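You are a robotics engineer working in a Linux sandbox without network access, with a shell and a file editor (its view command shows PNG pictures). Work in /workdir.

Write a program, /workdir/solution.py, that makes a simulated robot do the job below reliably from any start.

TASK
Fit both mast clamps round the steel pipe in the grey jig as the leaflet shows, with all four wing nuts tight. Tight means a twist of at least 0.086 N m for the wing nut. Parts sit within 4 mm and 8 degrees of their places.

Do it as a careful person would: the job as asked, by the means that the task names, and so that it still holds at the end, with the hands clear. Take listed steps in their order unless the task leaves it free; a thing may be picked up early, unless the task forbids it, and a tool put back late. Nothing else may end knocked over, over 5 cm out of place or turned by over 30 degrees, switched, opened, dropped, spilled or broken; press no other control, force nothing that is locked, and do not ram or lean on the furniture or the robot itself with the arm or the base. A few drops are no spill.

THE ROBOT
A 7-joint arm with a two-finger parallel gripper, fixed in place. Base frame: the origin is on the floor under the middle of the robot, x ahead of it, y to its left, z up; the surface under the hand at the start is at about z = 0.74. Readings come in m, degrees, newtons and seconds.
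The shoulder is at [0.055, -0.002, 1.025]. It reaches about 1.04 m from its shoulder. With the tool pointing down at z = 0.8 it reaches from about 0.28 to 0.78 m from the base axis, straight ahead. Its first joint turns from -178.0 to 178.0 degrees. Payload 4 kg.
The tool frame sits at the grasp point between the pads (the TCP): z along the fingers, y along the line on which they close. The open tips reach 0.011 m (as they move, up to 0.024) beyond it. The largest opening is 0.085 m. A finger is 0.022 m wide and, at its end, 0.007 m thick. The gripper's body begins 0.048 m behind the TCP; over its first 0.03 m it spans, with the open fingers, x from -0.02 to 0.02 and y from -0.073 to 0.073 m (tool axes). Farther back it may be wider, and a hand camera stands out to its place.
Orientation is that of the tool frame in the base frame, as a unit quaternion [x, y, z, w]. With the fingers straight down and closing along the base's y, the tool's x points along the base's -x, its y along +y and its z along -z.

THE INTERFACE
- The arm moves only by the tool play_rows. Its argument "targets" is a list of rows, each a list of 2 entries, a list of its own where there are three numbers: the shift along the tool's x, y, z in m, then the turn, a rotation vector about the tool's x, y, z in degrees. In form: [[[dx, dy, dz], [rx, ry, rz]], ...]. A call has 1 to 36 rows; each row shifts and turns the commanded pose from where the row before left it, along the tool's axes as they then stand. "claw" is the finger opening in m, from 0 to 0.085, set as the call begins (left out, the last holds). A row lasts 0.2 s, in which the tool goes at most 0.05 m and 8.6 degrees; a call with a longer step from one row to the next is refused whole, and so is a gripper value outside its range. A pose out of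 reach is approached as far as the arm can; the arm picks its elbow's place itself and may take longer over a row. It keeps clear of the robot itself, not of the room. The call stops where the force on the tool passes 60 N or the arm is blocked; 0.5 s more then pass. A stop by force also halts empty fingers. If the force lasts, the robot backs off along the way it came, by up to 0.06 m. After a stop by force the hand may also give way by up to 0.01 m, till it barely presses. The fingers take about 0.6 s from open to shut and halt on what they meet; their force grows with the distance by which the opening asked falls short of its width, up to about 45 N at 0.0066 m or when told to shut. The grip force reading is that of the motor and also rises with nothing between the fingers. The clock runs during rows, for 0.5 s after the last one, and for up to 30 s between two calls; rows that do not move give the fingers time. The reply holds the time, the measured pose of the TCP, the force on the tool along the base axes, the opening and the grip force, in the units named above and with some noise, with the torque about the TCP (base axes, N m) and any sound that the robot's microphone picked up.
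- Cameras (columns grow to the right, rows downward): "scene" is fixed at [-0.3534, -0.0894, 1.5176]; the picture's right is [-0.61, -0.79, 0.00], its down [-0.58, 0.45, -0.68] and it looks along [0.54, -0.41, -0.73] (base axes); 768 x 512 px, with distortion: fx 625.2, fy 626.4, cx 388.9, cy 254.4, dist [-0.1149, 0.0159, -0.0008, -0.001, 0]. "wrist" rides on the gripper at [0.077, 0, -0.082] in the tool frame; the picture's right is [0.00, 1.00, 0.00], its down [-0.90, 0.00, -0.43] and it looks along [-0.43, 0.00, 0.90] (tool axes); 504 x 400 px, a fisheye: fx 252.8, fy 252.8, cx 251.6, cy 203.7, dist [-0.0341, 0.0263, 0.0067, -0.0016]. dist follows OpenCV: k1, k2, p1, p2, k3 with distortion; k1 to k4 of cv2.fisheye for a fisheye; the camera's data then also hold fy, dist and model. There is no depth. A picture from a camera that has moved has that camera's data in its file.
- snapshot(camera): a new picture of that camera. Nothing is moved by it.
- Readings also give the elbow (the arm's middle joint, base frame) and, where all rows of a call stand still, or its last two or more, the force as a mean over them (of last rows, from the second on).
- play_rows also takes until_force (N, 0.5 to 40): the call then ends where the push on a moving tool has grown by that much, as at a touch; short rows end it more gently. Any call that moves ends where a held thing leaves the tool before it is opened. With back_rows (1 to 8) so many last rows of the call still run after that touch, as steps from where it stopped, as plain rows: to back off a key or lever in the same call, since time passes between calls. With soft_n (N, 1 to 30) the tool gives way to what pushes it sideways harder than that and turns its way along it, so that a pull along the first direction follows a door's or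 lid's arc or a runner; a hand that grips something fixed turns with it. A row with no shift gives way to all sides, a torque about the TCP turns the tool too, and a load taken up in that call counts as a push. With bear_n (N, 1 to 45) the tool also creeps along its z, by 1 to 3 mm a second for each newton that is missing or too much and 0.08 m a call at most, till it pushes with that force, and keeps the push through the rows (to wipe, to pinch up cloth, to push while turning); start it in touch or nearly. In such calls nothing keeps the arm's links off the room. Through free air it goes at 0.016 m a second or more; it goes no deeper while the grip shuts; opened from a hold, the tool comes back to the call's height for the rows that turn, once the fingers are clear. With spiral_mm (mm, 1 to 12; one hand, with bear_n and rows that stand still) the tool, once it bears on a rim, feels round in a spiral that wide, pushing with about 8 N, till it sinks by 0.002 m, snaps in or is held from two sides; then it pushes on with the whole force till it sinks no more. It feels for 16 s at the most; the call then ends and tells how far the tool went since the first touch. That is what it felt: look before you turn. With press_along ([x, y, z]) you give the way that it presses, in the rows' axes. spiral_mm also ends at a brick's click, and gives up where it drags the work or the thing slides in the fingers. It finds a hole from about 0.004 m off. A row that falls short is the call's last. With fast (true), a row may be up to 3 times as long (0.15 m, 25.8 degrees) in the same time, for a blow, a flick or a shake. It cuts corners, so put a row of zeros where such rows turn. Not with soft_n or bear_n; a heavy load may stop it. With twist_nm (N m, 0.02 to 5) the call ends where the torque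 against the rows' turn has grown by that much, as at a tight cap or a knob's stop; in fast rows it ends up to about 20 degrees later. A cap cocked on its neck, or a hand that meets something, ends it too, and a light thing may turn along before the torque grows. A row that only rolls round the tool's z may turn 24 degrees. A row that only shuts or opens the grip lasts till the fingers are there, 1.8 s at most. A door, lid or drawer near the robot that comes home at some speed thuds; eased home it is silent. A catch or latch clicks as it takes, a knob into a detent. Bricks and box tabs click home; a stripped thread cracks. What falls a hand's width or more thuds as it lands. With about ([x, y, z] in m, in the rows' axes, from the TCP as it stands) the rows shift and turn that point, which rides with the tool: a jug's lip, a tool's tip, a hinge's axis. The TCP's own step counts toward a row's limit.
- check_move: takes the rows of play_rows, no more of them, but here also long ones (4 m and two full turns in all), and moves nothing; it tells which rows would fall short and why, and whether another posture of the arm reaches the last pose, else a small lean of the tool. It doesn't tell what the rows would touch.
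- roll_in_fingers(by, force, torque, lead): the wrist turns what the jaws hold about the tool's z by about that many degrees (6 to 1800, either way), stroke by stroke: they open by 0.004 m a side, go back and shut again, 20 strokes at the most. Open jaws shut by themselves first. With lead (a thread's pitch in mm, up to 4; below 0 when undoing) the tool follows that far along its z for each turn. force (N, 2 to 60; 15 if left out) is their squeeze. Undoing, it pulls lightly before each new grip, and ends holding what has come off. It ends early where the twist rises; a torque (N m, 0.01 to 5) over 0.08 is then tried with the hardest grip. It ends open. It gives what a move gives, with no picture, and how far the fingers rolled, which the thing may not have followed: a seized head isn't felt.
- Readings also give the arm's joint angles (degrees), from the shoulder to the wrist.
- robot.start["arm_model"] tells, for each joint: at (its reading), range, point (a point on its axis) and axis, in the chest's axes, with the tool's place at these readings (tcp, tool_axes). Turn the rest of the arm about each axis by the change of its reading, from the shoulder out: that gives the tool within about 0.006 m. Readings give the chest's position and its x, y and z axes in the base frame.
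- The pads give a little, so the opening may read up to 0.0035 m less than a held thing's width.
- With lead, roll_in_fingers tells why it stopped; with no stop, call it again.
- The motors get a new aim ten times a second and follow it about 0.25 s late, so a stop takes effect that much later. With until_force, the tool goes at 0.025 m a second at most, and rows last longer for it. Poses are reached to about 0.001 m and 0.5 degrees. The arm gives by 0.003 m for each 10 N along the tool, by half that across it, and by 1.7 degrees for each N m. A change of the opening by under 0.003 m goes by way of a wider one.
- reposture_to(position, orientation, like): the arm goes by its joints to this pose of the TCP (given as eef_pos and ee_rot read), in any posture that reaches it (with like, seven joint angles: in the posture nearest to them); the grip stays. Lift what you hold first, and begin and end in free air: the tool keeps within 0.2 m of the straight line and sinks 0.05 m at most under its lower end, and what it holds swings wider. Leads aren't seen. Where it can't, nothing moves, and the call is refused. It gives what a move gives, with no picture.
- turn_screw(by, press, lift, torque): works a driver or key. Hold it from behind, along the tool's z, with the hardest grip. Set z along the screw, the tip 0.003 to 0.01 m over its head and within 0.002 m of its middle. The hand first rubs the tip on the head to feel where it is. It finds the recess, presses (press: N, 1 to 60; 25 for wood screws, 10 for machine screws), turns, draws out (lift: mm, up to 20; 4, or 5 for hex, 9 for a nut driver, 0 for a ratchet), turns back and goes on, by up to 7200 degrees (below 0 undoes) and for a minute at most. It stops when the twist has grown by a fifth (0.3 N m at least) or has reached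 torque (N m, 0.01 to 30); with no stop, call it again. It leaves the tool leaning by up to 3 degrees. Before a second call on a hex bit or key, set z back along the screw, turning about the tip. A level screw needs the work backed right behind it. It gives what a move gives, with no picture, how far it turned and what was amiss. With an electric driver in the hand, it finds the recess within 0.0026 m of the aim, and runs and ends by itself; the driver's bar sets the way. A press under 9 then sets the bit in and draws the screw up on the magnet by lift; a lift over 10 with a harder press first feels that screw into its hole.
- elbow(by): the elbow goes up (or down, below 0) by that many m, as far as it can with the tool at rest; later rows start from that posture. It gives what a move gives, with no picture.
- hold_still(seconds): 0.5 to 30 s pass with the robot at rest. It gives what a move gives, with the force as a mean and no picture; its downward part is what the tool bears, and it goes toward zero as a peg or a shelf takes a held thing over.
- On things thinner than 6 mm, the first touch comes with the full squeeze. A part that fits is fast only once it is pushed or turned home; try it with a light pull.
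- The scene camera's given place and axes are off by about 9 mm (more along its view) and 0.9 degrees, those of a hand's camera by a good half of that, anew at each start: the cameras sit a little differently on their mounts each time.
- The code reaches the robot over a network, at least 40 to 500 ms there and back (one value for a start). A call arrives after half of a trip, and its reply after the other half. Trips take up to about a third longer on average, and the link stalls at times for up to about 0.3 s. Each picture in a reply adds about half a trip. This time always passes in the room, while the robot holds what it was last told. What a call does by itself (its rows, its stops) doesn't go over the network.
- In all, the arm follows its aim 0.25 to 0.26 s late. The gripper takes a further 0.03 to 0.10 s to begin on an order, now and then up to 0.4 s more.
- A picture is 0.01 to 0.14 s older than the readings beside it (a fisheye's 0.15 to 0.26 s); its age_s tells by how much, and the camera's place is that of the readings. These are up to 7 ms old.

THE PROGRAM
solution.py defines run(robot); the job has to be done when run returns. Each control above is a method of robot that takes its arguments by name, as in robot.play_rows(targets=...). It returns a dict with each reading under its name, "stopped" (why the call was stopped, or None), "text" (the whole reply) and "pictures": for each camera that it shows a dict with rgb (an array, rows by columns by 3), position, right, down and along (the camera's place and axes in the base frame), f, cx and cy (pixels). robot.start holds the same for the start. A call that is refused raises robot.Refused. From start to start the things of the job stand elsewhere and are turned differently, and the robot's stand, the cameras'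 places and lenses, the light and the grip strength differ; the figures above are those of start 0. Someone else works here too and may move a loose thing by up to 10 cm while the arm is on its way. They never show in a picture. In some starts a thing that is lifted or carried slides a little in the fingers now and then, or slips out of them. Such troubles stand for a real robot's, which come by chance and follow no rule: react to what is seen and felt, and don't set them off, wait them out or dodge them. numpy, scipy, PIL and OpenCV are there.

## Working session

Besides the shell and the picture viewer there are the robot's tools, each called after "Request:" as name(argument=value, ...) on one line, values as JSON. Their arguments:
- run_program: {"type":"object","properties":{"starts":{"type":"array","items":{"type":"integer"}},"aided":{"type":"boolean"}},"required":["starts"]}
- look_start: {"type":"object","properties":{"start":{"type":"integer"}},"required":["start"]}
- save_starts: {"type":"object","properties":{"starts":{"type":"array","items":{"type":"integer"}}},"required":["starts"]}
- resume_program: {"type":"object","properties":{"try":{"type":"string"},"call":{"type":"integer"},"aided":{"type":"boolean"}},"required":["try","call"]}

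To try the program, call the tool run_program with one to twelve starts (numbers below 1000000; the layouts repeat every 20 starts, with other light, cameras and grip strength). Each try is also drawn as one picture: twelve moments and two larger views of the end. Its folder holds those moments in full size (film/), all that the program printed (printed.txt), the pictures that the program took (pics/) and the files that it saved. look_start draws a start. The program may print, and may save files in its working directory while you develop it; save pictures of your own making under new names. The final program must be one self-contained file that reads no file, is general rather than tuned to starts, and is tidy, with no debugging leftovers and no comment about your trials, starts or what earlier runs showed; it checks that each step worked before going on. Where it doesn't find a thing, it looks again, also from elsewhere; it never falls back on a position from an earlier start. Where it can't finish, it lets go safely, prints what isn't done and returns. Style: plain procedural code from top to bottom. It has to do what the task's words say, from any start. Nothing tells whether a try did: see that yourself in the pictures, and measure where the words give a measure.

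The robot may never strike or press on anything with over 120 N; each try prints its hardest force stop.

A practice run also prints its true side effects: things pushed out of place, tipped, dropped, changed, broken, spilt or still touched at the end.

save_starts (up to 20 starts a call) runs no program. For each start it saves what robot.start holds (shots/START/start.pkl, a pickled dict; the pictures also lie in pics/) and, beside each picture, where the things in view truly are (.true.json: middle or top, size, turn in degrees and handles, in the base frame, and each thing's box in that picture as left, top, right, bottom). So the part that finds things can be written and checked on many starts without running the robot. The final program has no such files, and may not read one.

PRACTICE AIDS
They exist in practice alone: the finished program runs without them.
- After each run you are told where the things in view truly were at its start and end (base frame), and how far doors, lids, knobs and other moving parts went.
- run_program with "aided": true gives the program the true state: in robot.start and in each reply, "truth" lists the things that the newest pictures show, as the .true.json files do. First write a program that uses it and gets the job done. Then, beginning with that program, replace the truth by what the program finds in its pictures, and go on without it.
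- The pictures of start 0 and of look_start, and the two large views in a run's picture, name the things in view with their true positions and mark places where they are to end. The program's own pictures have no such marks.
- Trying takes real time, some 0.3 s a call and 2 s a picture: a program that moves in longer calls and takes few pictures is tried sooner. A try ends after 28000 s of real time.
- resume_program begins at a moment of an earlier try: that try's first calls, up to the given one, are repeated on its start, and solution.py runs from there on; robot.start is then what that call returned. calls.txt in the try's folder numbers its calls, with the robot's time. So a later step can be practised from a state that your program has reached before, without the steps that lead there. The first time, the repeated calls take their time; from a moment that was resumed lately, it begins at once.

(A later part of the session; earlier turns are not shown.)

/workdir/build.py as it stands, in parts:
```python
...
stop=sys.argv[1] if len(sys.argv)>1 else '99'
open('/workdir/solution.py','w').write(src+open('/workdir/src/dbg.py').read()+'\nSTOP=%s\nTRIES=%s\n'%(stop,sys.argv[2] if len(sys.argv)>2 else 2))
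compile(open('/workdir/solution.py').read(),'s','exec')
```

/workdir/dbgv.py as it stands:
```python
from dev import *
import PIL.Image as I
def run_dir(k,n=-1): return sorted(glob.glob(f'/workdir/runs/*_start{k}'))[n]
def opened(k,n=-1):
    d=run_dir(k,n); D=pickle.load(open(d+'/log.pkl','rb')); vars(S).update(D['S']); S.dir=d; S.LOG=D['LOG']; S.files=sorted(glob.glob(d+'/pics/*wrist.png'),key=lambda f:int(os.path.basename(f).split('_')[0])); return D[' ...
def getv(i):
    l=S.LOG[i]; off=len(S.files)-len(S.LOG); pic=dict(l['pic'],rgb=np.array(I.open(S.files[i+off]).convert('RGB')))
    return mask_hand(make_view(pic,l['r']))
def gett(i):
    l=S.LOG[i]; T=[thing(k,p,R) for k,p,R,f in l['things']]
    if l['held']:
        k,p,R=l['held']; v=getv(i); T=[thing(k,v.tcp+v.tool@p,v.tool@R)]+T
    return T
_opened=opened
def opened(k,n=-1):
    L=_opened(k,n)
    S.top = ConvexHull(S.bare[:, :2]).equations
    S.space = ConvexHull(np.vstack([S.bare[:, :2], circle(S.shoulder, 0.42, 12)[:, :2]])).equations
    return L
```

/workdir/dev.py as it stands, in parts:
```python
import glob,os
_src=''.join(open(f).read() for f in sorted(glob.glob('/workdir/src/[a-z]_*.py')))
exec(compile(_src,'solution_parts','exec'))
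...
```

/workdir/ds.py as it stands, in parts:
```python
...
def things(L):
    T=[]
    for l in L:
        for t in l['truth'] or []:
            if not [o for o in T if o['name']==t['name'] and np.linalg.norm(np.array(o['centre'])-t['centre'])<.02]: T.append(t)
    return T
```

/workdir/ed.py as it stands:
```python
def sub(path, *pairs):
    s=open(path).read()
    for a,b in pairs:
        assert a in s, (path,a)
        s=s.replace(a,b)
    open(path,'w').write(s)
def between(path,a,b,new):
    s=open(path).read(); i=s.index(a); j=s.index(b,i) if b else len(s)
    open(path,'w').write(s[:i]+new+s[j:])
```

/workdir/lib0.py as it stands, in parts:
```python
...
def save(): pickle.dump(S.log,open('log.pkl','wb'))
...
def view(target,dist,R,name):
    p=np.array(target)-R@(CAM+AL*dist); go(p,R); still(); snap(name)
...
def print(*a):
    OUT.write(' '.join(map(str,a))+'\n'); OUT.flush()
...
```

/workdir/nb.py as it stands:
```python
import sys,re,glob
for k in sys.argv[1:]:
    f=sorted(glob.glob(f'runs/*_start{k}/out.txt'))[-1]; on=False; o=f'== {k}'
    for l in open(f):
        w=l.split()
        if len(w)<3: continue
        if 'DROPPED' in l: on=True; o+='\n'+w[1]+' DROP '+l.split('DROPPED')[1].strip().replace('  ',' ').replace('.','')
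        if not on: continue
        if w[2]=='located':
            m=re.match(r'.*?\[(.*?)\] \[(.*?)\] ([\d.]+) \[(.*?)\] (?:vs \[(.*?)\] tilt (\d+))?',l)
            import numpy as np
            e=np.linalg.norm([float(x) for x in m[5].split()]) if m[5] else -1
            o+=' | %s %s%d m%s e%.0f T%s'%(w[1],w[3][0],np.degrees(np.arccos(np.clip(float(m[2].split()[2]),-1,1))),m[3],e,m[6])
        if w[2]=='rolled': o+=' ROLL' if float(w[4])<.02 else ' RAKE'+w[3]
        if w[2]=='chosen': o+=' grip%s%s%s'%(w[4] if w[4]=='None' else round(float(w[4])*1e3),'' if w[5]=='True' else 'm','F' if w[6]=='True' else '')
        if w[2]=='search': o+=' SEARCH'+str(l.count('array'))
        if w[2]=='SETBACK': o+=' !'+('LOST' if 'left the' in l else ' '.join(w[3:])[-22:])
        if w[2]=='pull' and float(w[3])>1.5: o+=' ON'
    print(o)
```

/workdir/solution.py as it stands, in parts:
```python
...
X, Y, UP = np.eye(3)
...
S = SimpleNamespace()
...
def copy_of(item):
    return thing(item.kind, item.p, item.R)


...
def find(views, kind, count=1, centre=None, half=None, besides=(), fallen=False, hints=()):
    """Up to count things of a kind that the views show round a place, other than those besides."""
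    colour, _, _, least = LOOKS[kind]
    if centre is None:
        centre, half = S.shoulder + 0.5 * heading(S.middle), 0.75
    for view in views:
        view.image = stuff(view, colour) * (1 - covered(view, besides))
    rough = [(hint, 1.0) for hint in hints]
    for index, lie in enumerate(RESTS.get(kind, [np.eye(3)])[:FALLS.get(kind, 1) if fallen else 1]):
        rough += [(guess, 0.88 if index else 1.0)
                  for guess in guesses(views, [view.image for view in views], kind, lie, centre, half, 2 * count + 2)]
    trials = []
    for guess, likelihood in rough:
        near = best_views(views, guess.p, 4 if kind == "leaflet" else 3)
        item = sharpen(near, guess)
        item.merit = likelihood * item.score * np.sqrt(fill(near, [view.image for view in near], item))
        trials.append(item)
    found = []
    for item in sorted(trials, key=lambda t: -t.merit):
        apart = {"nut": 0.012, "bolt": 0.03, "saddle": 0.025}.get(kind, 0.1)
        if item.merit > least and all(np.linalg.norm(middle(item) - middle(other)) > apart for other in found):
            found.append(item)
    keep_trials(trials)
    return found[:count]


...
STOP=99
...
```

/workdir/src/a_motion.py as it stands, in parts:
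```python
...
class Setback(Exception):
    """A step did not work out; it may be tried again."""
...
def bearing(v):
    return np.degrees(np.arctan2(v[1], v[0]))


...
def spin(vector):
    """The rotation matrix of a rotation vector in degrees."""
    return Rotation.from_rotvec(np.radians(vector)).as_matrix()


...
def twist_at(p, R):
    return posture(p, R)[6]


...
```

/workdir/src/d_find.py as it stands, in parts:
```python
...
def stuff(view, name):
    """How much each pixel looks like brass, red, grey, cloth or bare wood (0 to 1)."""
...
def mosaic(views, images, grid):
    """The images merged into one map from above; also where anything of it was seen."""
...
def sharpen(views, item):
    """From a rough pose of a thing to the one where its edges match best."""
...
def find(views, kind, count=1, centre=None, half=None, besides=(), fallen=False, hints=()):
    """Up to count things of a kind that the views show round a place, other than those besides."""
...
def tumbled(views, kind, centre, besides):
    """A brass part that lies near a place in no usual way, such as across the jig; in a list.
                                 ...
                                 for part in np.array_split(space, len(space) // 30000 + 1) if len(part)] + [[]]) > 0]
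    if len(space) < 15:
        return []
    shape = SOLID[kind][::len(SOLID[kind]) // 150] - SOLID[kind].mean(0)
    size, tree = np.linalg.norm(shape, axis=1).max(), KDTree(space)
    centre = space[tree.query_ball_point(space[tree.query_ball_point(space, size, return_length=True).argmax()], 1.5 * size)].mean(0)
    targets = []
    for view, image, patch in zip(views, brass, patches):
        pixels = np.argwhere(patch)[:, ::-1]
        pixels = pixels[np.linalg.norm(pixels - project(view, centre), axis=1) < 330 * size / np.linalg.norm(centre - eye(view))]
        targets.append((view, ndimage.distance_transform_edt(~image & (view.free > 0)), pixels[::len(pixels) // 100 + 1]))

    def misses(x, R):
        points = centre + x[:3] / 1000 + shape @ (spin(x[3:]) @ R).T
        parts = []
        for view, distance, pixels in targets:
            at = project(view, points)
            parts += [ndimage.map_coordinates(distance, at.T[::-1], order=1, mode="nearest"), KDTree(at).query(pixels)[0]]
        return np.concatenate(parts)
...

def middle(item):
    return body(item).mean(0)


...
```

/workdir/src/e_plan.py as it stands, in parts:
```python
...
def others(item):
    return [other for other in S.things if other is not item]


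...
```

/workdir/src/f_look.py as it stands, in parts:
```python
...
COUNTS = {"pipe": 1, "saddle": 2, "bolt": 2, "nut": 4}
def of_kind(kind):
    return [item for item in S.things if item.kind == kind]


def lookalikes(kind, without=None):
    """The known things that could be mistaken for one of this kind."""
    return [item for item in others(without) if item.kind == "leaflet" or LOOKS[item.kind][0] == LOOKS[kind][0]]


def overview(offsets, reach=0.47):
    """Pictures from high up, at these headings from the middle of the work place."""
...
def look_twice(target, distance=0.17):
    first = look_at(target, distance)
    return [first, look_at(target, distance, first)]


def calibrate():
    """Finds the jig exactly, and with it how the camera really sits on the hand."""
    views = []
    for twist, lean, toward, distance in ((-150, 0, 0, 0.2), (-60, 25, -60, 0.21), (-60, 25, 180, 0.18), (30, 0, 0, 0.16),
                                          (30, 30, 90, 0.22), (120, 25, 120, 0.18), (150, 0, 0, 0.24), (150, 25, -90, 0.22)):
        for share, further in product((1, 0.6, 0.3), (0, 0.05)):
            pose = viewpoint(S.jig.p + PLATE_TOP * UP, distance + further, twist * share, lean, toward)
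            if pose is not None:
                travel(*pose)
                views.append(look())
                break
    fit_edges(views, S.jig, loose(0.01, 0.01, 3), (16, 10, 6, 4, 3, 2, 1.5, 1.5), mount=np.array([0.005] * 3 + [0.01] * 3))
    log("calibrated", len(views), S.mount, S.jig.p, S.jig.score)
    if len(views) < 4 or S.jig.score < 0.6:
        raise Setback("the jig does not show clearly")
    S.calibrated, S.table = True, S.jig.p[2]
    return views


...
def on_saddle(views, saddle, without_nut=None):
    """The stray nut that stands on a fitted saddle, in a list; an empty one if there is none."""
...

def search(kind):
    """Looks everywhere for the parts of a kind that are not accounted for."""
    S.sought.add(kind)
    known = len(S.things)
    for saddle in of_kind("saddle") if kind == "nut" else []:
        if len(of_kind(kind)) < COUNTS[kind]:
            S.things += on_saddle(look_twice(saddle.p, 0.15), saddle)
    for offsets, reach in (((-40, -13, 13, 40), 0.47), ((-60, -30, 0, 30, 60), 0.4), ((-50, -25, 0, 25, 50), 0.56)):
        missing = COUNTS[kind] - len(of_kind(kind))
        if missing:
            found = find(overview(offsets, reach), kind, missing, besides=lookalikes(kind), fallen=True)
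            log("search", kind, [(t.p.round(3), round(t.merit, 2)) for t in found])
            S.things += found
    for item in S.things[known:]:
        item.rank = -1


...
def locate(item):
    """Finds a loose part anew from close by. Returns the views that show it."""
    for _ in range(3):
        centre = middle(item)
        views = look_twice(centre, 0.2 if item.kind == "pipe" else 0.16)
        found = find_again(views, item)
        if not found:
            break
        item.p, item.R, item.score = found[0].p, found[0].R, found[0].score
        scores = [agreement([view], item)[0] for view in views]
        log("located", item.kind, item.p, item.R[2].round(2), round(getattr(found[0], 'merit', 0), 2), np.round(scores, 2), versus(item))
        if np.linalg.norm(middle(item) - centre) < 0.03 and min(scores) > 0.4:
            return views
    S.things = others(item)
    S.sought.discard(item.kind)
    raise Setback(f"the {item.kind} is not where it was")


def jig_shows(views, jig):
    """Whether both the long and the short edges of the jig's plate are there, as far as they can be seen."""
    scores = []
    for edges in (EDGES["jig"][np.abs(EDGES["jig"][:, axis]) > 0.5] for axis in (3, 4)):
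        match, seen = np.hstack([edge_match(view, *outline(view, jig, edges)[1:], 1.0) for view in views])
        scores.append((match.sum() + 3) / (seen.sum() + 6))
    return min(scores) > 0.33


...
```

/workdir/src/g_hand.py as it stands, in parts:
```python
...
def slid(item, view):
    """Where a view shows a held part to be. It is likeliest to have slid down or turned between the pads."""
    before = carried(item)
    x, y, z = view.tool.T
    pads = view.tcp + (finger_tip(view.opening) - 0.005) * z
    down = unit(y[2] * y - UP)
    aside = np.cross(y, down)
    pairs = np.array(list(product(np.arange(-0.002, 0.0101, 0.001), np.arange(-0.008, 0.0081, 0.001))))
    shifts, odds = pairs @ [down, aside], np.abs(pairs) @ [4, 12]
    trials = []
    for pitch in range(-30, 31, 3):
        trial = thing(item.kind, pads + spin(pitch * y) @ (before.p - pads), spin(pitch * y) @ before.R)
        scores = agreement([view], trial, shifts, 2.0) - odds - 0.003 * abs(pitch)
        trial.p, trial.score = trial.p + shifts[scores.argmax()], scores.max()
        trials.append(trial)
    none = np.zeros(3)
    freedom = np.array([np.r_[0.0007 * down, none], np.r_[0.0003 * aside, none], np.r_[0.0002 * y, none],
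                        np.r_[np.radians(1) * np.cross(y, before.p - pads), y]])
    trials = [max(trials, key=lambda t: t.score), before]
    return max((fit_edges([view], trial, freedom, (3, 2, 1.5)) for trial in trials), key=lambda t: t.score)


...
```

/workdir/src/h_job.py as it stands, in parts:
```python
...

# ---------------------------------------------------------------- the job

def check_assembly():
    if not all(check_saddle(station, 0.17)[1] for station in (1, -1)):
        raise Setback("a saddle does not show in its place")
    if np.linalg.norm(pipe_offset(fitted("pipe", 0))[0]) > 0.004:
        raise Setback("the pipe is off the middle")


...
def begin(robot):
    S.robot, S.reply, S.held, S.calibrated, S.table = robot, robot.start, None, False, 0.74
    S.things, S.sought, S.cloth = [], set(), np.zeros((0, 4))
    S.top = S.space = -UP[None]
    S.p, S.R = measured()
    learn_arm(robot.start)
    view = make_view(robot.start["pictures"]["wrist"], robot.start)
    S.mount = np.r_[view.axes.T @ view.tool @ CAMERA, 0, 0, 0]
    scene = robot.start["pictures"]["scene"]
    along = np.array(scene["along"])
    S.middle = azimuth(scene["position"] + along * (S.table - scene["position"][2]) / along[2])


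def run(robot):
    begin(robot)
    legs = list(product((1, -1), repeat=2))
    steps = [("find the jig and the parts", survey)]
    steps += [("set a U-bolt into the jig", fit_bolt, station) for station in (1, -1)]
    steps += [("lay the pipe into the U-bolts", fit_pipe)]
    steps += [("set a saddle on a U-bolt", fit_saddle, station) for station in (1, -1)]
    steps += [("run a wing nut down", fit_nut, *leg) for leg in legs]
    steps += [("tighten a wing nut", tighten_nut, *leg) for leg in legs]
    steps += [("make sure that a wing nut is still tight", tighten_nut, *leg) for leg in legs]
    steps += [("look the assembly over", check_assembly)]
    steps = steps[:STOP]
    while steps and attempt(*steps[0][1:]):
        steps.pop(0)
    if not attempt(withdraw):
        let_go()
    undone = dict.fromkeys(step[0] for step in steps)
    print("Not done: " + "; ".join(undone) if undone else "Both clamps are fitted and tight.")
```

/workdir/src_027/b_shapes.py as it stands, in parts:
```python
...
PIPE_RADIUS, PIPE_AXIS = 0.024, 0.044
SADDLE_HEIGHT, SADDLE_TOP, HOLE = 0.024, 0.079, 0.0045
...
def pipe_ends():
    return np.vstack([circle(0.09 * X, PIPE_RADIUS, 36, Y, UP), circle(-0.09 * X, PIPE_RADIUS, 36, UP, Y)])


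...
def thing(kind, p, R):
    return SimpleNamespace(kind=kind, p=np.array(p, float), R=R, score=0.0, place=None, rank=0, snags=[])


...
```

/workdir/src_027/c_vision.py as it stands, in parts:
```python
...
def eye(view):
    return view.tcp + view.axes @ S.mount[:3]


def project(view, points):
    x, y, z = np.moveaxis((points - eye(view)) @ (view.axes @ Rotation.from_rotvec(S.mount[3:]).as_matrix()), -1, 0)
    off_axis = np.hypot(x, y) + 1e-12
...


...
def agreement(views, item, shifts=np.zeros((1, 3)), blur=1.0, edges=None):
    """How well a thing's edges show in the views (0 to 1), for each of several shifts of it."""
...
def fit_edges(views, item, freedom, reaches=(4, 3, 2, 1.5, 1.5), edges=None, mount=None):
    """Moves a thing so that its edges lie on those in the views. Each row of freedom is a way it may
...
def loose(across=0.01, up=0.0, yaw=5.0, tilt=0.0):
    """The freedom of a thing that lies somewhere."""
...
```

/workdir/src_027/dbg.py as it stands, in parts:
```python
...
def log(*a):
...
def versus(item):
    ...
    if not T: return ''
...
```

```bash
cd /workdir && python nb.py 45 | cut -c1-220 | head -50; cat > t33.py <<'E'
from dbgv import *
L=opened(45)
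for i,l in enumerate(L):
    T=[t for t in (l['truth'] or []) if t['name']=='short steel pipe']
    if T and i>30 and i<75: print(i,T[0]['centre'],T[0].get('tilt'),T[0].get('turn'), np.round(l['r']['eef_pos'],2), l['held'] and l['held'][0])
print(S.jig.p,bearing(S.jig.R[:,0]))
E
python t33.py | head -50
```

```text
== 45
p40 DROP pipe jig frame [ 57 -21 135] !LOST !pe is not where it was SEARCH1 !no place to look from !no place to look from !no place to look from !no place to look from !no place to look from !no place to look from !no pl
31 [0.804, 0.296, 0.77] 8 None [0.67 0.23 0.8 ] bolt
32 [0.804, 0.296, 0.77] 8 None [ 0.76 -0.    0.91] bolt
33 [0.804, 0.296, 0.77] 8 None [ 0.76 -0.    0.91] bolt
34 [0.804, 0.296, 0.77] 8 None [ 0.76 -0.07  0.9 ] None
35 [0.804, 0.296, 0.77] 8 None [ 0.77 -0.06  0.9 ] None
36 [0.804, 0.296, 0.77] 8 None [0.78 0.25 0.89] None
37 [0.804, 0.296, 0.77] 8 None [0.72 0.26 0.88] None
38 [0.804, 0.296, 0.77] 8 None [0.79 0.28 0.82] None
39 [0.804, 0.295, 0.803] 8 None [0.8  0.29 0.81] pipe
40 [0.749, 0.097, 0.874] 7 None [0.75 0.1  0.88] pipe
41 [0.728, 0.094, 0.783] 75 None [0.75 0.11 0.89] None
42 [0.728, 0.094, 0.783] 75 None [0.71 0.11 0.88] None
43 [0.728, 0.094, 0.783] 75 None [0.41 0.31 1.02] None
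44 [0.728, 0.094, 0.783] 75 None [0.52 0.12 1.02] None
45 [0.728, 0.094, 0.783] 75 None [ 0.52 -0.09  1.02] None
46 [0.728, 0.094, 0.783] 75 None [ 0.43 -0.29  1.02] None
47 [0.728, 0.094, 0.783] 75 None [ 0.66 -0.64  0.87] None
48 [0.728, 0.094, 0.783] 75 None [ 0.66 -0.64  0.87] None
49 [0.728, 0.094, 0.783] 75 None [ 0.65 -0.64  0.87] None
50 [0.728, 0.094, 0.783] 75 None [ 0.66 -0.64  0.87] None
51 [0.728, 0.094, 0.783] 75 None [ 0.66 -0.64  0.87] None
52 [0.728, 0.094, 0.783] 75 None [ 0.65 -0.64  0.87] None
53 [0.728, 0.094, 0.783] 75 None [ 0.66 -0.64  0.87] None
54 [0.728, 0.094, 0.783] 75 None [ 0.65 -0.64  0.87] None
55 [0.728, 0.094, 0.783] 75 None [ 0.65 -0.64  0.87] None
56 [0.728, 0.094, 0.783] 75 None [ 0.66 -0.64  0.87] None
57 [0.728, 0.094, 0.783] 75 None [ 0.51 -0.15  1.02] None
[0.75 0.04 0.74] 109.93325101257928
```

```bash
cd /workdir && cat > t33.py <<'E'
from dbgv import *
L=opened(45)
S.things=gett(41); S.jig=of_kind('jig')[0]; S.mount=L[41]['mount']
V=[getv(41),getv(42)]
print(L[41]['truth'][0].keys())
print([t for t in L[41]['truth'] if t['name']=='short steel pipe'])
for x in (-0.06,-0.03,0,0.03,0.06):
    t=sharpen(V,thing('pipe',S.jig.p+S.jig.R@[x,0,PIPE_AXIS],S.jig.R)); print(x,t.p.round(3),t.R[:,0].round(2),round(t.score,2))
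V=[getv(34),getv(35)]
for x in (-0.06,-0.03,0,0.03,0.06):
    t=sharpen(V,thing('pipe',S.jig.p+S.jig.R@[x,0,PIPE_AXIS],S.jig.R)); print(x,t.p.round(3),t.R[:,0].round(2),round(t.score,2))
off=len(S.files)-len(S.LOG)
I.fromarray(np.hstack([np.array(I.open(S.files[i+off]).convert('RGB')) for i in (41,42)])).save('m.png')
E
python t33.py
```

```text
dict_keys(['name', 'centre', 'size', 'yaw', 'tilt', 'foot_top_z'])
[{'name': 'short steel pipe', 'centre': [0.728, 0.094, 0.783], 'size': [0.18, 0.048, 0.048], 'yaw': 113.0, 'tilt': 75, 'foot_top_z': [0.742, 0.825]}]
-0.06 [0.77 0.   0.79] [-0.37  0.93  0.03] 0.37
-0.03 [0.77 0.   0.79] [-0.37  0.93  0.03] 0.37
0 [0.75 0.04 0.79] [-0.37  0.93  0.04] 0.38
0.03 [0.72 0.09 0.78] [-0.33  0.94 -0.02] 0.46
0.06 [0.73 0.08 0.78] [-0.33  0.94 -0.01] 0.43
-0.06 [ 0.77 -0.03  0.8 ] [-0.31  0.95 -0.01] 0.15
-0.03 [0.76 0.04 0.79] [-0.34  0.94 -0.  ] 0.25
0 [0.73 0.07 0.79] [-0.36  0.93 -0.  ] 0.24
0.03 [0.73 0.08 0.79] [-0.38  0.93 -0.  ] 0.28
0.06 [0.73 0.08 0.79] [-0.36  0.93 -0.  ] 0.29
```

View /workdir/m.png

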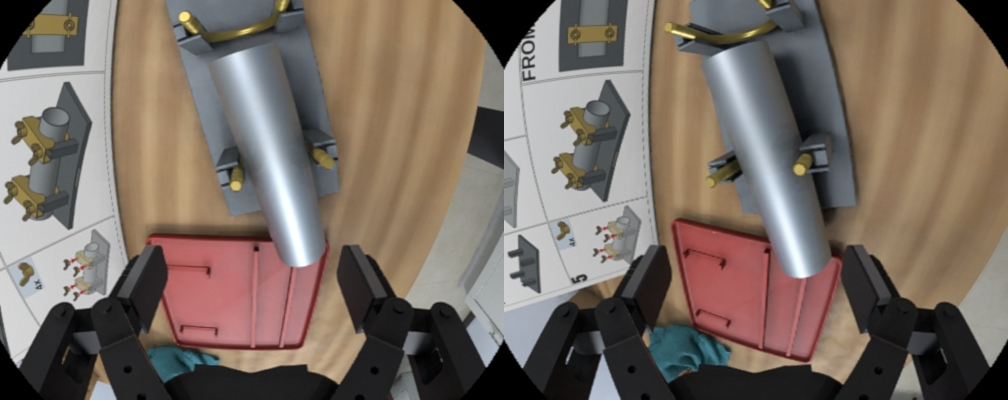

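```bash
cd /workdir && cat > t33.py <<'E'
from dbgv import *
L=opened(45)
S.things=gett(41); S.jig=of_kind('jig')[0]; S.mount=L[41]['mount']
for V in ([getv(41),getv(42)],[getv(34),getv(35)]):
  for x,tl in ((-0.06,-10),(0,0),(0.06,10),(0.06,6),(0.075,10),(0.045,10)):
    t=sharpen(V,thing('pipe',S.jig.p+S.jig.R@[x,0,PIPE_AXIS],S.jig.R@spin(tl*Y))); a=t.score
    fit_edges(V,t,loose(.005,.004,5,5),(6,4,3,2,1.5))
    print(x,tl,t.p.round(3),t.R[:,0].round(2),round(a,2),round(t.score,2))
E
python t33.py
```

```text
-0.06 -10 [0.77 0.01 0.79] [-0.4   0.91  0.12] 0.36 0.36
0 0 [0.75 0.04 0.79] [-0.37  0.93  0.05] 0.38 0.38
0.06 10 [0.72 0.09 0.78] [-0.35  0.93 -0.14] 0.51 0.51
0.06 6 [0.72 0.09 0.78] [-0.34  0.93 -0.14] 0.51 0.51
0.075 10 [0.72 0.09 0.78] [-0.34  0.93 -0.14] 0.51 0.51
0.045 10 [0.73 0.09 0.79] [-0.41  0.91 -0.09] 0.5 0.58
-0.06 -10 [ 0.78 -0.02  0.79] [-0.41  0.9   0.17] 0.14 0.17
0 0 [0.73 0.07 0.79] [-0.37  0.93  0.  ] 0.24 0.24
0.06 10 [0.75 0.08 0.79] [-0.25  0.95 -0.19] 0.51 0.51
0.06 6 [0.74 0.08 0.79] [-0.3   0.95 -0.08] 0.49 0.5
0.075 10 [0.74 0.08 0.79] [-0.24  0.95 -0.21] 0.43 0.47
0.045 10 [0.75 0.08 0.78] [-0.26  0.95 -0.19] 0.51 0.51
```

```bash
cd /workdir && cat > t33.py <<'E'
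from dbgv import *
import time
def in_jig(views):
    trials = [thing("pipe", S.jig.p + S.jig.R @ [x, 0, PIPE_AXIS], S.jig.R @ spin(yaw*UP) @ spin(np.sign(x) * 11 * (abs(x)>0.04) * Y)) for x,yaw in product(np.arange(-0.075,0.076,0.015),(-5,0,5))]
    trials = [fit_edges(views, t, loose(0.005, 0.004, 4, 3), (8, 6, 4, 3, 2, 1.5)) for t in trials]
    return sorted(trials,key=lambda t:-t.score)
L=opened(45)
S.things=gett(41); S.jig=of_kind('jig')[0]; S.mount=L[41]['mount']
for V in ([getv(41),getv(42)],[getv(34),getv(35)],[getv(6),getv(7)],[getv(8),getv(9)]):
    t0=time.time(); T=in_jig(V)
    for t in T[:3]: print(t.p.round(3),t.R[:,0].round(2),round(t.score,2), round(agreement(V,t,edges=pipe_ends())[0],2))
    print(time.time()-t0)
E
python t33.py; grep -h " pipe \[" runs/026_*/out.txt | grep -v located | cut -c1-120 | head -20
```

```text
[0.73 0.09 0.78] [-0.39  0.91 -0.14] 0.69 0.81
[0.73 0.09 0.78] [-0.39  0.91 -0.14] 0.69 0.81
[0.73 0.09 0.78] [-0.39  0.91 -0.14] 0.69 0.81
0.8815774917602539
[0.74 0.08 0.79] [-0.31  0.95 -0.1 ] 0.5 0.87
[0.73 0.08 0.78] [-0.35  0.93 -0.09] 0.4 0.85
[0.73 0.08 0.78] [-0.33  0.94 -0.1 ] 0.39 0.81
0.8210070133209229
[0.74 0.05 0.79] [-0.26  0.96 -0.12] 0.24 0.34
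[0.75 0.05 0.79] [-0.34  0.94 -0.  ] 0.24 0.31
[0.75 0.05 0.78] [-0.27  0.96 -0.1 ] 0.24 0.33
0.8624670505523682
[0.74 0.05 0.79] [-0.33  0.94  0.02] 0.34 0.48
[0.74 0.05 0.79] [-0.34  0.94 -0.  ] 0.28 0.32
[0.74 0.05 0.79] [-0.38  0.92 -0.06] 0.27 0.33
0.8943130970001221
418 p41 pipe [ 2.  -0.3 -0. ] 0.67 vs [0.3 0.  0.5] tilt 7
451 p44 pipe [ 1.4 -0.1  0.3] 0.66 vs [-0.2 -0.5  0.8] tilt 9
1782 p125 pipe [ 1.5 -0.4  0.3] 0.56 vs [-0.5 -0.1  0.8] tilt 12
390 p41 pipe [-0.8 -0.2  0.5] 0.7 vs [0.1 0.2 1.1] tilt 7
1470 p111 pipe [-0.6 -0.4  0.7] 0.56 vs [-0.6 -0.6  1.3] tilt 7
411 p41 pipe [-0.6 -0.2  0.2] 0.62 vs [0.1 0.2 0.3] tilt 0
1596 p111 pipe [0.2 0.3 0.1] 0.51 vs [-0.7 -0.4  0.3] tilt 1
386 p41 pipe [ 0.2 -0.1  0.5] 0.67 vs [-0.6  0.3  0.9] tilt 7
1401 p107 pipe [ 0.3 -0.1  0.4] 0.56 vs [-0.6  0.3  0.9] tilt 2
411 p41 pipe [-1.9  0.2  0.1] 0.65 vs [-0.3 -0.2  0.3] tilt 7
444 p44 pipe [-0.7  0.2  0.5] 0.66 vs [ 0.1 -0.1  0.7] tilt 7
1571 p110 pipe [-0.5 -0.   0.1] 0.52 vs [0.1 0.2 0.3] tilt 5
429 p41 pipe [ 0.2 -0.1  0.4] 0.67 vs [-0.3  0.2  0.8] tilt 9
1652 p118 pipe [0.3 0.2 0.5] 0.53 vs [-0.3 -0.1  0.9] tilt 11
406 p41 pipe [0.2 0.4 0.4] 0.58 vs [-0.2 -0.6  0.5] tilt 8
1581 p107 pipe [ 0.1 -0.   0.8] 0.46 vs [0.4 0.1 1. ] tilt 9
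398 p41 pipe [ 0.6 -0.   0.7] 0.73 vs [-0.3 -0.1  1.3] tilt 7
1447 p103 pipe [ 1.  -0.1  0.7] 0.55 vs [-0.1 -0.   1.3] tilt 8
```

```bash
cd /workdir && cp -r src src_032 && cat > e1.py <<'E'
from ed import *
sub('src/d_find.py',('''def middle(item):
''','''def lodged(views):
    """The pipe where it has fallen into the jig, onto both U-bolts or tipped over one; in a list."""
    trials = []
    for x, yaw in product(np.arange(-0.075, 0.076, 0.015), (-5, 0, 5)):
        R = S.jig.R @ spin(yaw * UP) @ spin(11 * np.sign(x) * (abs(x) > 0.04) * Y)
        trial = thing("pipe", S.jig.p + S.jig.R @ [x, 0, PIPE_AXIS], R)
        trials.append(fit_edges(views, trial, loose(0.005, 0.004, 4, 3), (8, 6, 4, 3, 2, 1.5)))
    best = max(trials, key=lambda t: t.score)
    return [best] if best.score > 0.55 else []


def middle(item):
'''))
between('src/f_look.py','def search(kind):','def jig_shows(','''def find_near(views, kind, centre, item=None):
    """What close views show of a loose part at a place or round about, however it lies; in a list."""
    besides, hints = lookalikes(kind, item), [item] if item else []
    for half in (0.06, 0.17):
        found = find(views, kind, 1, centre, half, besides, True, hints)
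        if found and found[0].merit > 0.45:
            break
    score = found[0].score if found else 0
    if score < 0.62:
        odd = lodged(views) if kind == "pipe" else tumbled(views, kind, centre, besides)
        log("odd", kind, round(score, 2), [(t.p.round(3), t.R[2].round(2), round(t.score, 2)) for t in odd])
        return [trial for trial in odd if trial.score > score + 0.1] or found
    return found


def missing(kind):
    return COUNTS[kind] - len(of_kind(kind))


def search(kind):
    """Looks everywhere for the parts of a kind that are not accounted for: on the assembly first."""
    S.sought.add(kind)
    known = len(S.things)
    for saddle in of_kind("saddle") if kind == "nut" else []:
        if missing(kind):
            S.things += on_saddle(look_twice(saddle.p, 0.15), saddle)
    if missing(kind):
        centre = S.jig.p + 0.03 * UP
        S.things += [item for item in find_near(look_twice(centre, 0.21), kind, centre) if item.score > 0.55]
    for offsets, reach in (((-40, -13, 13, 40), 0.47), ((-60, -30, 0, 30, 60), 0.4), ((-50, -25, 0, 25, 50), 0.56)):
        if missing(kind):
            found = find(overview(offsets, reach), kind, missing(kind), besides=lookalikes(kind) + S.mistaken, fallen=True)
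            log("search", kind, [(t.p.round(3), round(t.merit, 2)) for t in found])
            S.things += found
    if missing(kind):
        S.mistaken = []
    for item in S.things[known:]:
        item.rank = -1


def locate(item):
    """Finds a loose part anew from close by. Returns the views that show it. A part that does not show is struck off."""
    try:
        for _ in range(3):
            centre = middle(item)
            views = look_twice(centre, 0.2 if item.kind == "pipe" else 0.16)
            found = []
            if item.kind == "nut" and centre[2] > S.table + SADDLE_TOP:
                found = on_saddle(views, min(of_kind("saddle"), key=lambda saddle: np.linalg.norm(saddle.p - centre)), item)
            found = found or find_near(views, item.kind, centre, item)
            if not found:
                break
            item.p, item.R, item.score = found[0].p, found[0].R, found[0].score
            scores = [agreement([view], item)[0] for view in views]
            log("located", item.kind, item.p, item.R[2].round(2), round(getattr(found[0], 'merit', 0), 2), np.round(scores, 2), versus(item))
            if np.linalg.norm(middle(item) - centre) < 0.03 and min(scores) > 0.4:
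                S.mistaken = []
                return views
        raise Setback(f"the {item.kind} is not where it was")
    except Setback:
        S.things, S.mistaken = others(item), S.mistaken + [item]
        S.sought.discard(item.kind)
        raise


''')
sub('src/h_job.py',('S.things, S.sought, S.cloth = [], set(), np.zeros((0, 4))','S.things, S.mistaken, S.sought, S.cloth = [], [], set(), np.zeros((0, 4))'))
E
PYTHONPATH=. python e1.py; sed -n '/^def on_saddle/,/^def jig_shows/p' src/f_look.py | head -30; cat src/test_drop.py src/test_drop2.py; cat ed.py
```

```text
def on_saddle(views, saddle, without_nut=None):
    """The stray nut that stands on a fitted saddle, in a list; an empty one if there is none."""
    views = [without(view, [nut for nut in of_kind("nut") if nut is not without_nut]) for view in views]
    trials = [sharpen(views, thing("nut", saddle.p + saddle.R @ [x, y, 0], saddle.R))
              for x, y in product(np.arange(-0.036, 0.037, 0.012), (-0.007, 0.007))]
    best = max(trials, key=lambda t: t.score)
    log("on saddle", round(best.score, 2))
    return [best] if best.score > 0.52 else []


def find_near(views, kind, centre, item=None):
    """What close views show of a loose part at a place or round about, however it lies; in a list."""
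    besides, hints = lookalikes(kind, item), [item] if item else []
    for half in (0.06, 0.17):
        found = find(views, kind, 1, centre, half, besides, True, hints)
        if found and found[0].merit > 0.45:
            break
    score = found[0].score if found else 0
    if score < 0.62:
        odd = lodged(views) if kind == "pipe" else tumbled(views, kind, centre, besides)
        log("odd", kind, round(score, 2), [(t.p.round(3), t.R[2].round(2), round(t.score, 2)) for t in odd])
        return [trial for trial in odd if trial.score > score + 0.1] or found
    return found


def missing(kind):
    return COUNTS[kind] - len(of_kind(kind))


def search(kind):

_follow, _grasp, _begin = follow, grasp, begin
_D = SimpleNamespace(at=None)
def begin(robot):
    _begin(robot)
    _D.rng = np.random.default_rng(int(robot.start["pictures"]["wrist"]["rgb"].sum()))
    _D.left = dict(bolt=0, pipe=0, saddle=0, nut=2); _D.done = []
    kind = _D.rng.choice(KINDS); _D.left[kind] = 1
def grasp(item, hold, views):
    _grasp(item, hold, views); _D.at = None
    if _D.left[item.kind] > 0 and not item.place and not any(item is t for t in _D.done) and hold.final:
        _D.at = S.reply['time_s'] + _D.rng.uniform(3, 11)
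def follow(poses, **options):
    item = S.held
    if item and not item.place and _D.at is not None and not options and len(poses) > 3 and S.reply['time_s'] + 0.2 * len(poses) > _D.at:
        k = int(np.clip((_D.at - S.reply['time_s']) / 0.2, 0, len(poses) - 2))
        _D.at = None; _D.left[item.kind] -= 1; _D.done.append(item)
        stopped = _follow(poses[:k])
        if stopped: return stopped
        at = carried(item)
        _follow(poses[k:k + 2], claw=min(0.085, item.hold.width + 0.014)); _follow([(S.p, S.R)] * 2); _follow([(S.p, S.R)] * 4, claw=item.hold.shut)
        log('DROPPED', item.kind, 'jig frame', ((middle(at) - S.jig.p) @ S.jig.R * 1e3).round())
        return 'the held thing left the tool'
    return _follow(poses, **options)

_takes = takes_thread
_DN = []
def takes_thread(nut, tip, R):
    n = sum(nut is t for t in _DN)
    if not _DN and sum(t.kind == 'nut' and bool(t.place) for t in S.things) > int(S.reply['time_s']) % 4:
        _DN.append(nut); rng = np.random.default_rng(int(S.reply['time_s'] * 10))
        move(S.p + 0.02 * heading(rng.uniform(0, 360)) * rng.uniform(0.2, 1.5)); at = carried(nut)
        rest(3, claw=0.04); rest(3, claw=nut.hold.shut)
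        log('DROPPED nut', ((middle(at) - S.jig.p) @ S.jig.R * 1e3).round())
        raise Setback('the held thing left the tool')
    return _takes(nut, tip, R)
def sub(path, *pairs):
    s=open(path).read()
    for a,b in pairs:
        assert a in s, (path,a)
        s=s.replace(a,b)
    open(path,'w').write(s)
def between(path,a,b,new):
    s=open(path).read(); i=s.index(a); j=s.index(b,i) if b else len(s)
    open(path,'w').write(s[:i]+new+s[j:])
```

```bash
cd /workdir && cat > e1.py <<'E'
from ed import *
sub('src/f_look.py',
('''    """Looks everywhere for the parts of a kind that are not accounted for: on the assembly first."""''',
'''    """Looks everywhere for the parts of a kind that are not accounted for: on the assembly first.
    What the last search took for one, and a closer look did not bear out, is passed over."""'''),
('lookalikes(kind) + S.mistaken','lookalikes(kind) + S.doubted'),
('''    if missing(kind):
        S.mistaken = []
''','''    S.doubted = [] if missing(kind) else S.doubted + [copy_of(item) for item in S.things[known:]]
'''),
('''                S.mistaken = []
''','''                S.doubted = []
'''),
('S.things, S.mistaken = others(item), S.mistaken + [item]','S.things = others(item)'))
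sub('src/h_job.py',('S.mistaken','S.doubted'))
E
PYTHONPATH=. python e1.py; cat > final.py <<'E'
"""Builds the tidy solution.py from src, without the development statements."""
import ast,glob,re,sys,builtins
src=''.join(open(f).read() for f in sorted(glob.glob('/workdir/src/[a-z]_*.py')))
tree=ast.parse(src); drop=set()
for n in ast.walk(tree):
    if isinstance(n,ast.Expr) and isinstance(n.value,ast.Call) and getattr(n.value.func,'id','') in ('log','note','keep','keep_trials'):
        drop|=set(range(n.lineno,n.end_lineno+1))
lines=[l for i,l in enumerate(src.split('\n'),1) if i not in drop and 'steps[:STOP]' not in l]
out='\n'.join(lines).replace('def check_assembly():','TRIES = 12\n\n\ndef check_assembly():')
tree=ast.parse(out)
top={n.name for n in tree.body if isinstance(n,(ast.FunctionDef,ast.ClassDef))}
loads={n.id for n in ast.walk(tree) if isinstance(n,ast.Name) and isinstance(n.ctx,ast.Load)}
stores={n.id for n in ast.walk(tree) if isinstance(n,ast.Name) and isinstance(n.ctx,ast.Store)}
args={a.arg for n in ast.walk(tree) if isinstance(n,ast.arguments) for a in n.args+n.kwonlyargs+[x for x in (n.vararg,n.kwarg) if x]}
imports={(a.asname or a.name) for n in tree.body if isinstance(n,(ast.Import,ast.ImportFrom)) for a in n.names}
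defs={n.name for n in ast.walk(tree) if isinstance(n,(ast.FunctionDef,ast.ClassDef,ast.ExceptHandler))}
print('undefined',loads-stores-args-imports-defs-set(dir(builtins)))
gl={t.id for n in tree.body if isinstance(n,ast.Assign) for x in n.targets for t in ast.walk(x) if isinstance(t,ast.Name)}
print('unused globals',(top|imports|gl)-loads-{'run'})
for f in ast.walk(tree):
    if isinstance(f,ast.FunctionDef):
        L={n.id for n in ast.walk(f) if isinstance(n,ast.Name) and isinstance(n.ctx,ast.Load)}
        St={n.id for n in ast.walk(f) if isinstance(n,ast.Name) and isinstance(n.ctx,ast.Store)}|{a.arg for a in f.args.args}
        u=St-L-{'_'}
        if u: print('unused in',f.name,u)
print('long lines',[(i,len(l)) for i,l in enumerate(lines,1) if len(l)>130])
open(sys.argv[1] if len(sys.argv)>1 else '/workdir/solution.py','w').write(out)
print(len(lines),'lines')
E
python final.py /tmp/final.py
```

```text
undefined set()
unused globals set()
unused in slid {'x'}
long lines [(826, 133), (899, 133)]
1973 lines
```

```bash
cd /workdir && cat > e1.py <<'E'
from ed import *
sub('src/g_hand.py',('    x, y, z = view.tool.T\n','    _, y, z = view.tool.T\n'))
sub('src/h_job.py',('''# ---------------------------------------------------------------- the job

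''','''# ---------------------------------------------------------------- the job

TRIES = 12


'''))
sub('final.py',(""".replace('def check_assembly():','TRIES = 12\\n\\n\\ndef check_assembly():')""",''),('len(l)>130','len(l)>124'))
E
PYTHONPATH=. python e1.py; python final.py /tmp/final.py; awk 'length>124 {print FILENAME": "FNR": "$0}' /tmp/final.py; cat endstate.py; cat sh.sh
```

```text
undefined set()
unused globals set()
long lines [(424, 128), (731, 128), (826, 133), (830, 129), (899, 133), (1271, 128), (1293, 125)]
1976 lines
/tmp/final.py: 424:     shapes["pipe tray"] += [block((-0.095, y - 0.002, RAIL_TOP), (0.095, y + 0.002, RAIL_TOP), 0.004) for y in (0.0225, 0.0655)]
/tmp/final.py: 731:     patterns = [leaflet_pattern(yaw, cell) if kind == "leaflet" else footprint(points @ spin(yaw * UP).T, cell) for yaw in yaws]
/tmp/final.py: 826:     centre = space[tree.query_ball_point(space[tree.query_ball_point(space, size, return_length=True).argmax()], 1.5 * size)].mean(0)
/tmp/final.py: 830:         pixels = pixels[np.linalg.norm(pixels - project(view, centre), axis=1) < 330 * size / np.linalg.norm(centre - eye(view))]
/tmp/final.py: 899:     wood, seen = mosaic(views, [np.maximum.reduce([stuff(view, name) for name in ("wood", "red", "brass")]) for view in views], grid)
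/tmp/final.py: 1271:         options.append((abs(twist - twist_at(S.p, S.R)) / 100 + lean / 15 + 40 * further, distance + further, twist, lean, 180))
/tmp/final.py: 1293:                                           (30, 30, 90, 0.22), (120, 25, 120, 0.18), (150, 0, 0, 0.24), (150, 25, -90, 0.22)):
import glob,pickle,sys,numpy as np
np.set_printoptions(precision=1,suppress=True,linewidth=200)
for f in sorted(sum([glob.glob(f'runs/{r}_start*/log.pkl') for r in sys.argv[1:]],[])):
    L=pickle.load(open(f,'rb'))['LOG']; T=L[-1]['truth']
    if not T: continue
    j=[t for t in T if 'jig' in t['name']]
    if not j: continue
    j=j[0]; a=np.radians(j['yaw']); R=np.array([[np.cos(a),-np.sin(a),0],[np.sin(a),np.cos(a),0],[0,0,1]])
    o=f.split('/')[1][4:]; worst=0
    for n,nom in (('steel pipe',(0,0,44)),('u-bolt',(52,0,49.8)),('pipe saddle',(52,0,67)),('wing nut',(52,28.5,88.7))):
        for t in T:
            if n in t['name']:
                d=(np.array(t['centre'])-[*j['centre'][:2],.74])@R*1e3; d=d-np.array(nom)*[np.sign(d[0]),np.sign(d[1]),1]
                o+=' %s%s'%(n.split()[-1][0],d if n!='u-bolt' else '')+('t%d'%t['tilt'] if n in('u-bolt','pipe saddle') else ''); worst=max(worst,np.linalg.norm(d))
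    print(o.replace('  ',' ').replace('[ ','['),'WORST %.1f'%worst)
#!/bin/bash
# sh.sh start [grep-pattern] : show out.txt of the latest run of a start
cut -c1-${W:-170} $(ls -d /workdir/runs/*_start$1 | tail -1)/out.txt | grep -v travel | grep -E "${2:-.}"
```

```bash
cd /workdir && cat > e1.py <<'E'
from ed import *
sub('src/b_shapes.py',('''RAIL_TOP), 0.004) for y in (0.0225, 0.0655)]''','''RAIL_TOP), 0.004)
                            for y in (0.0225, 0.0655)]'''))
sub('src/d_find.py',('''yaw * UP).T, cell) for yaw in yaws]''','''yaw * UP).T, cell)
                for yaw in yaws]'''),
('''    centre = space[tree.query_ball_point(space[tree.query_ball_point(space, size, return_length=True).argmax()], 1.5 * size)].mean(0)
''','''    densest = space[tree.query_ball_point(space, size, return_length=True).argmax()]
    centre = space[tree.query_ball_point(densest, 1.5 * size)].mean(0)
'''),
('''        pixels = np.argwhere(patch)[:, ::-1]
        pixels = pixels[np.linalg.norm(pixels - project(view, centre), axis=1) < 330 * size / np.linalg.norm(centre - eye(view))]
''','''        pixels, reach = np.argwhere(patch)[:, ::-1], 330 * size / np.linalg.norm(centre - eye(view))
        pixels = pixels[np.linalg.norm(pixels - project(view, centre), axis=1) < reach]
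'''),
('''    wood, seen = mosaic(views, [np.maximum.reduce([stuff(view, name) for name in ("wood", "red", "brass")]) for view in views], grid)
''','''    images = [np.maximum.reduce([stuff(view, name) for name in ("wood", "red", "brass")]) for view in views]
    wood, seen = mosaic(views, images, grid)
'''))
sub('src/f_look.py',('''        options.append((abs(twist - twist_at(S.p, S.R)) / 100 + lean / 15 + 40 * further, distance + further, twist, lean, 180))
        options += [(cost + 0.3, *same, toward) for cost, *same, _ in options[-1:] for toward in (110, -110, 0) if lean]
''','''        cost = abs(twist - twist_at(S.p, S.R)) / 100 + lean / 15 + 40 * further
        options.append((cost, distance + further, twist, lean, 180))
        options += [(cost + 0.3, distance + further, twist, lean, toward) for toward in (110, -110, 0) if lean]
'''),
('''    for twist, lean, toward, distance in ((-150, 0, 0, 0.2), (-60, 25, -60, 0.21), (-60, 25, 180, 0.18), (30, 0, 0, 0.16),
                                          (30, 30, 90, 0.22), (120, 25, 120, 0.18), (150, 0, 0, 0.24), (150, 25, -90, 0.22)):
''','''    stands = ((-150, 0, 0, 0.2), (-60, 25, -60, 0.21), (-60, 25, 180, 0.18), (30, 0, 0, 0.16),
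              (30, 30, 90, 0.22), (120, 25, 120, 0.18), (150, 0, 0, 0.24), (150, 25, -90, 0.22))
    for twist, lean, toward, distance in stands:
'''))
E
PYTHONPATH=. python e1.py; python final.py /tmp/final.py; python build.py 99 12
```

```text
undefined set()
unused globals set()
long lines []
1982 lines
```

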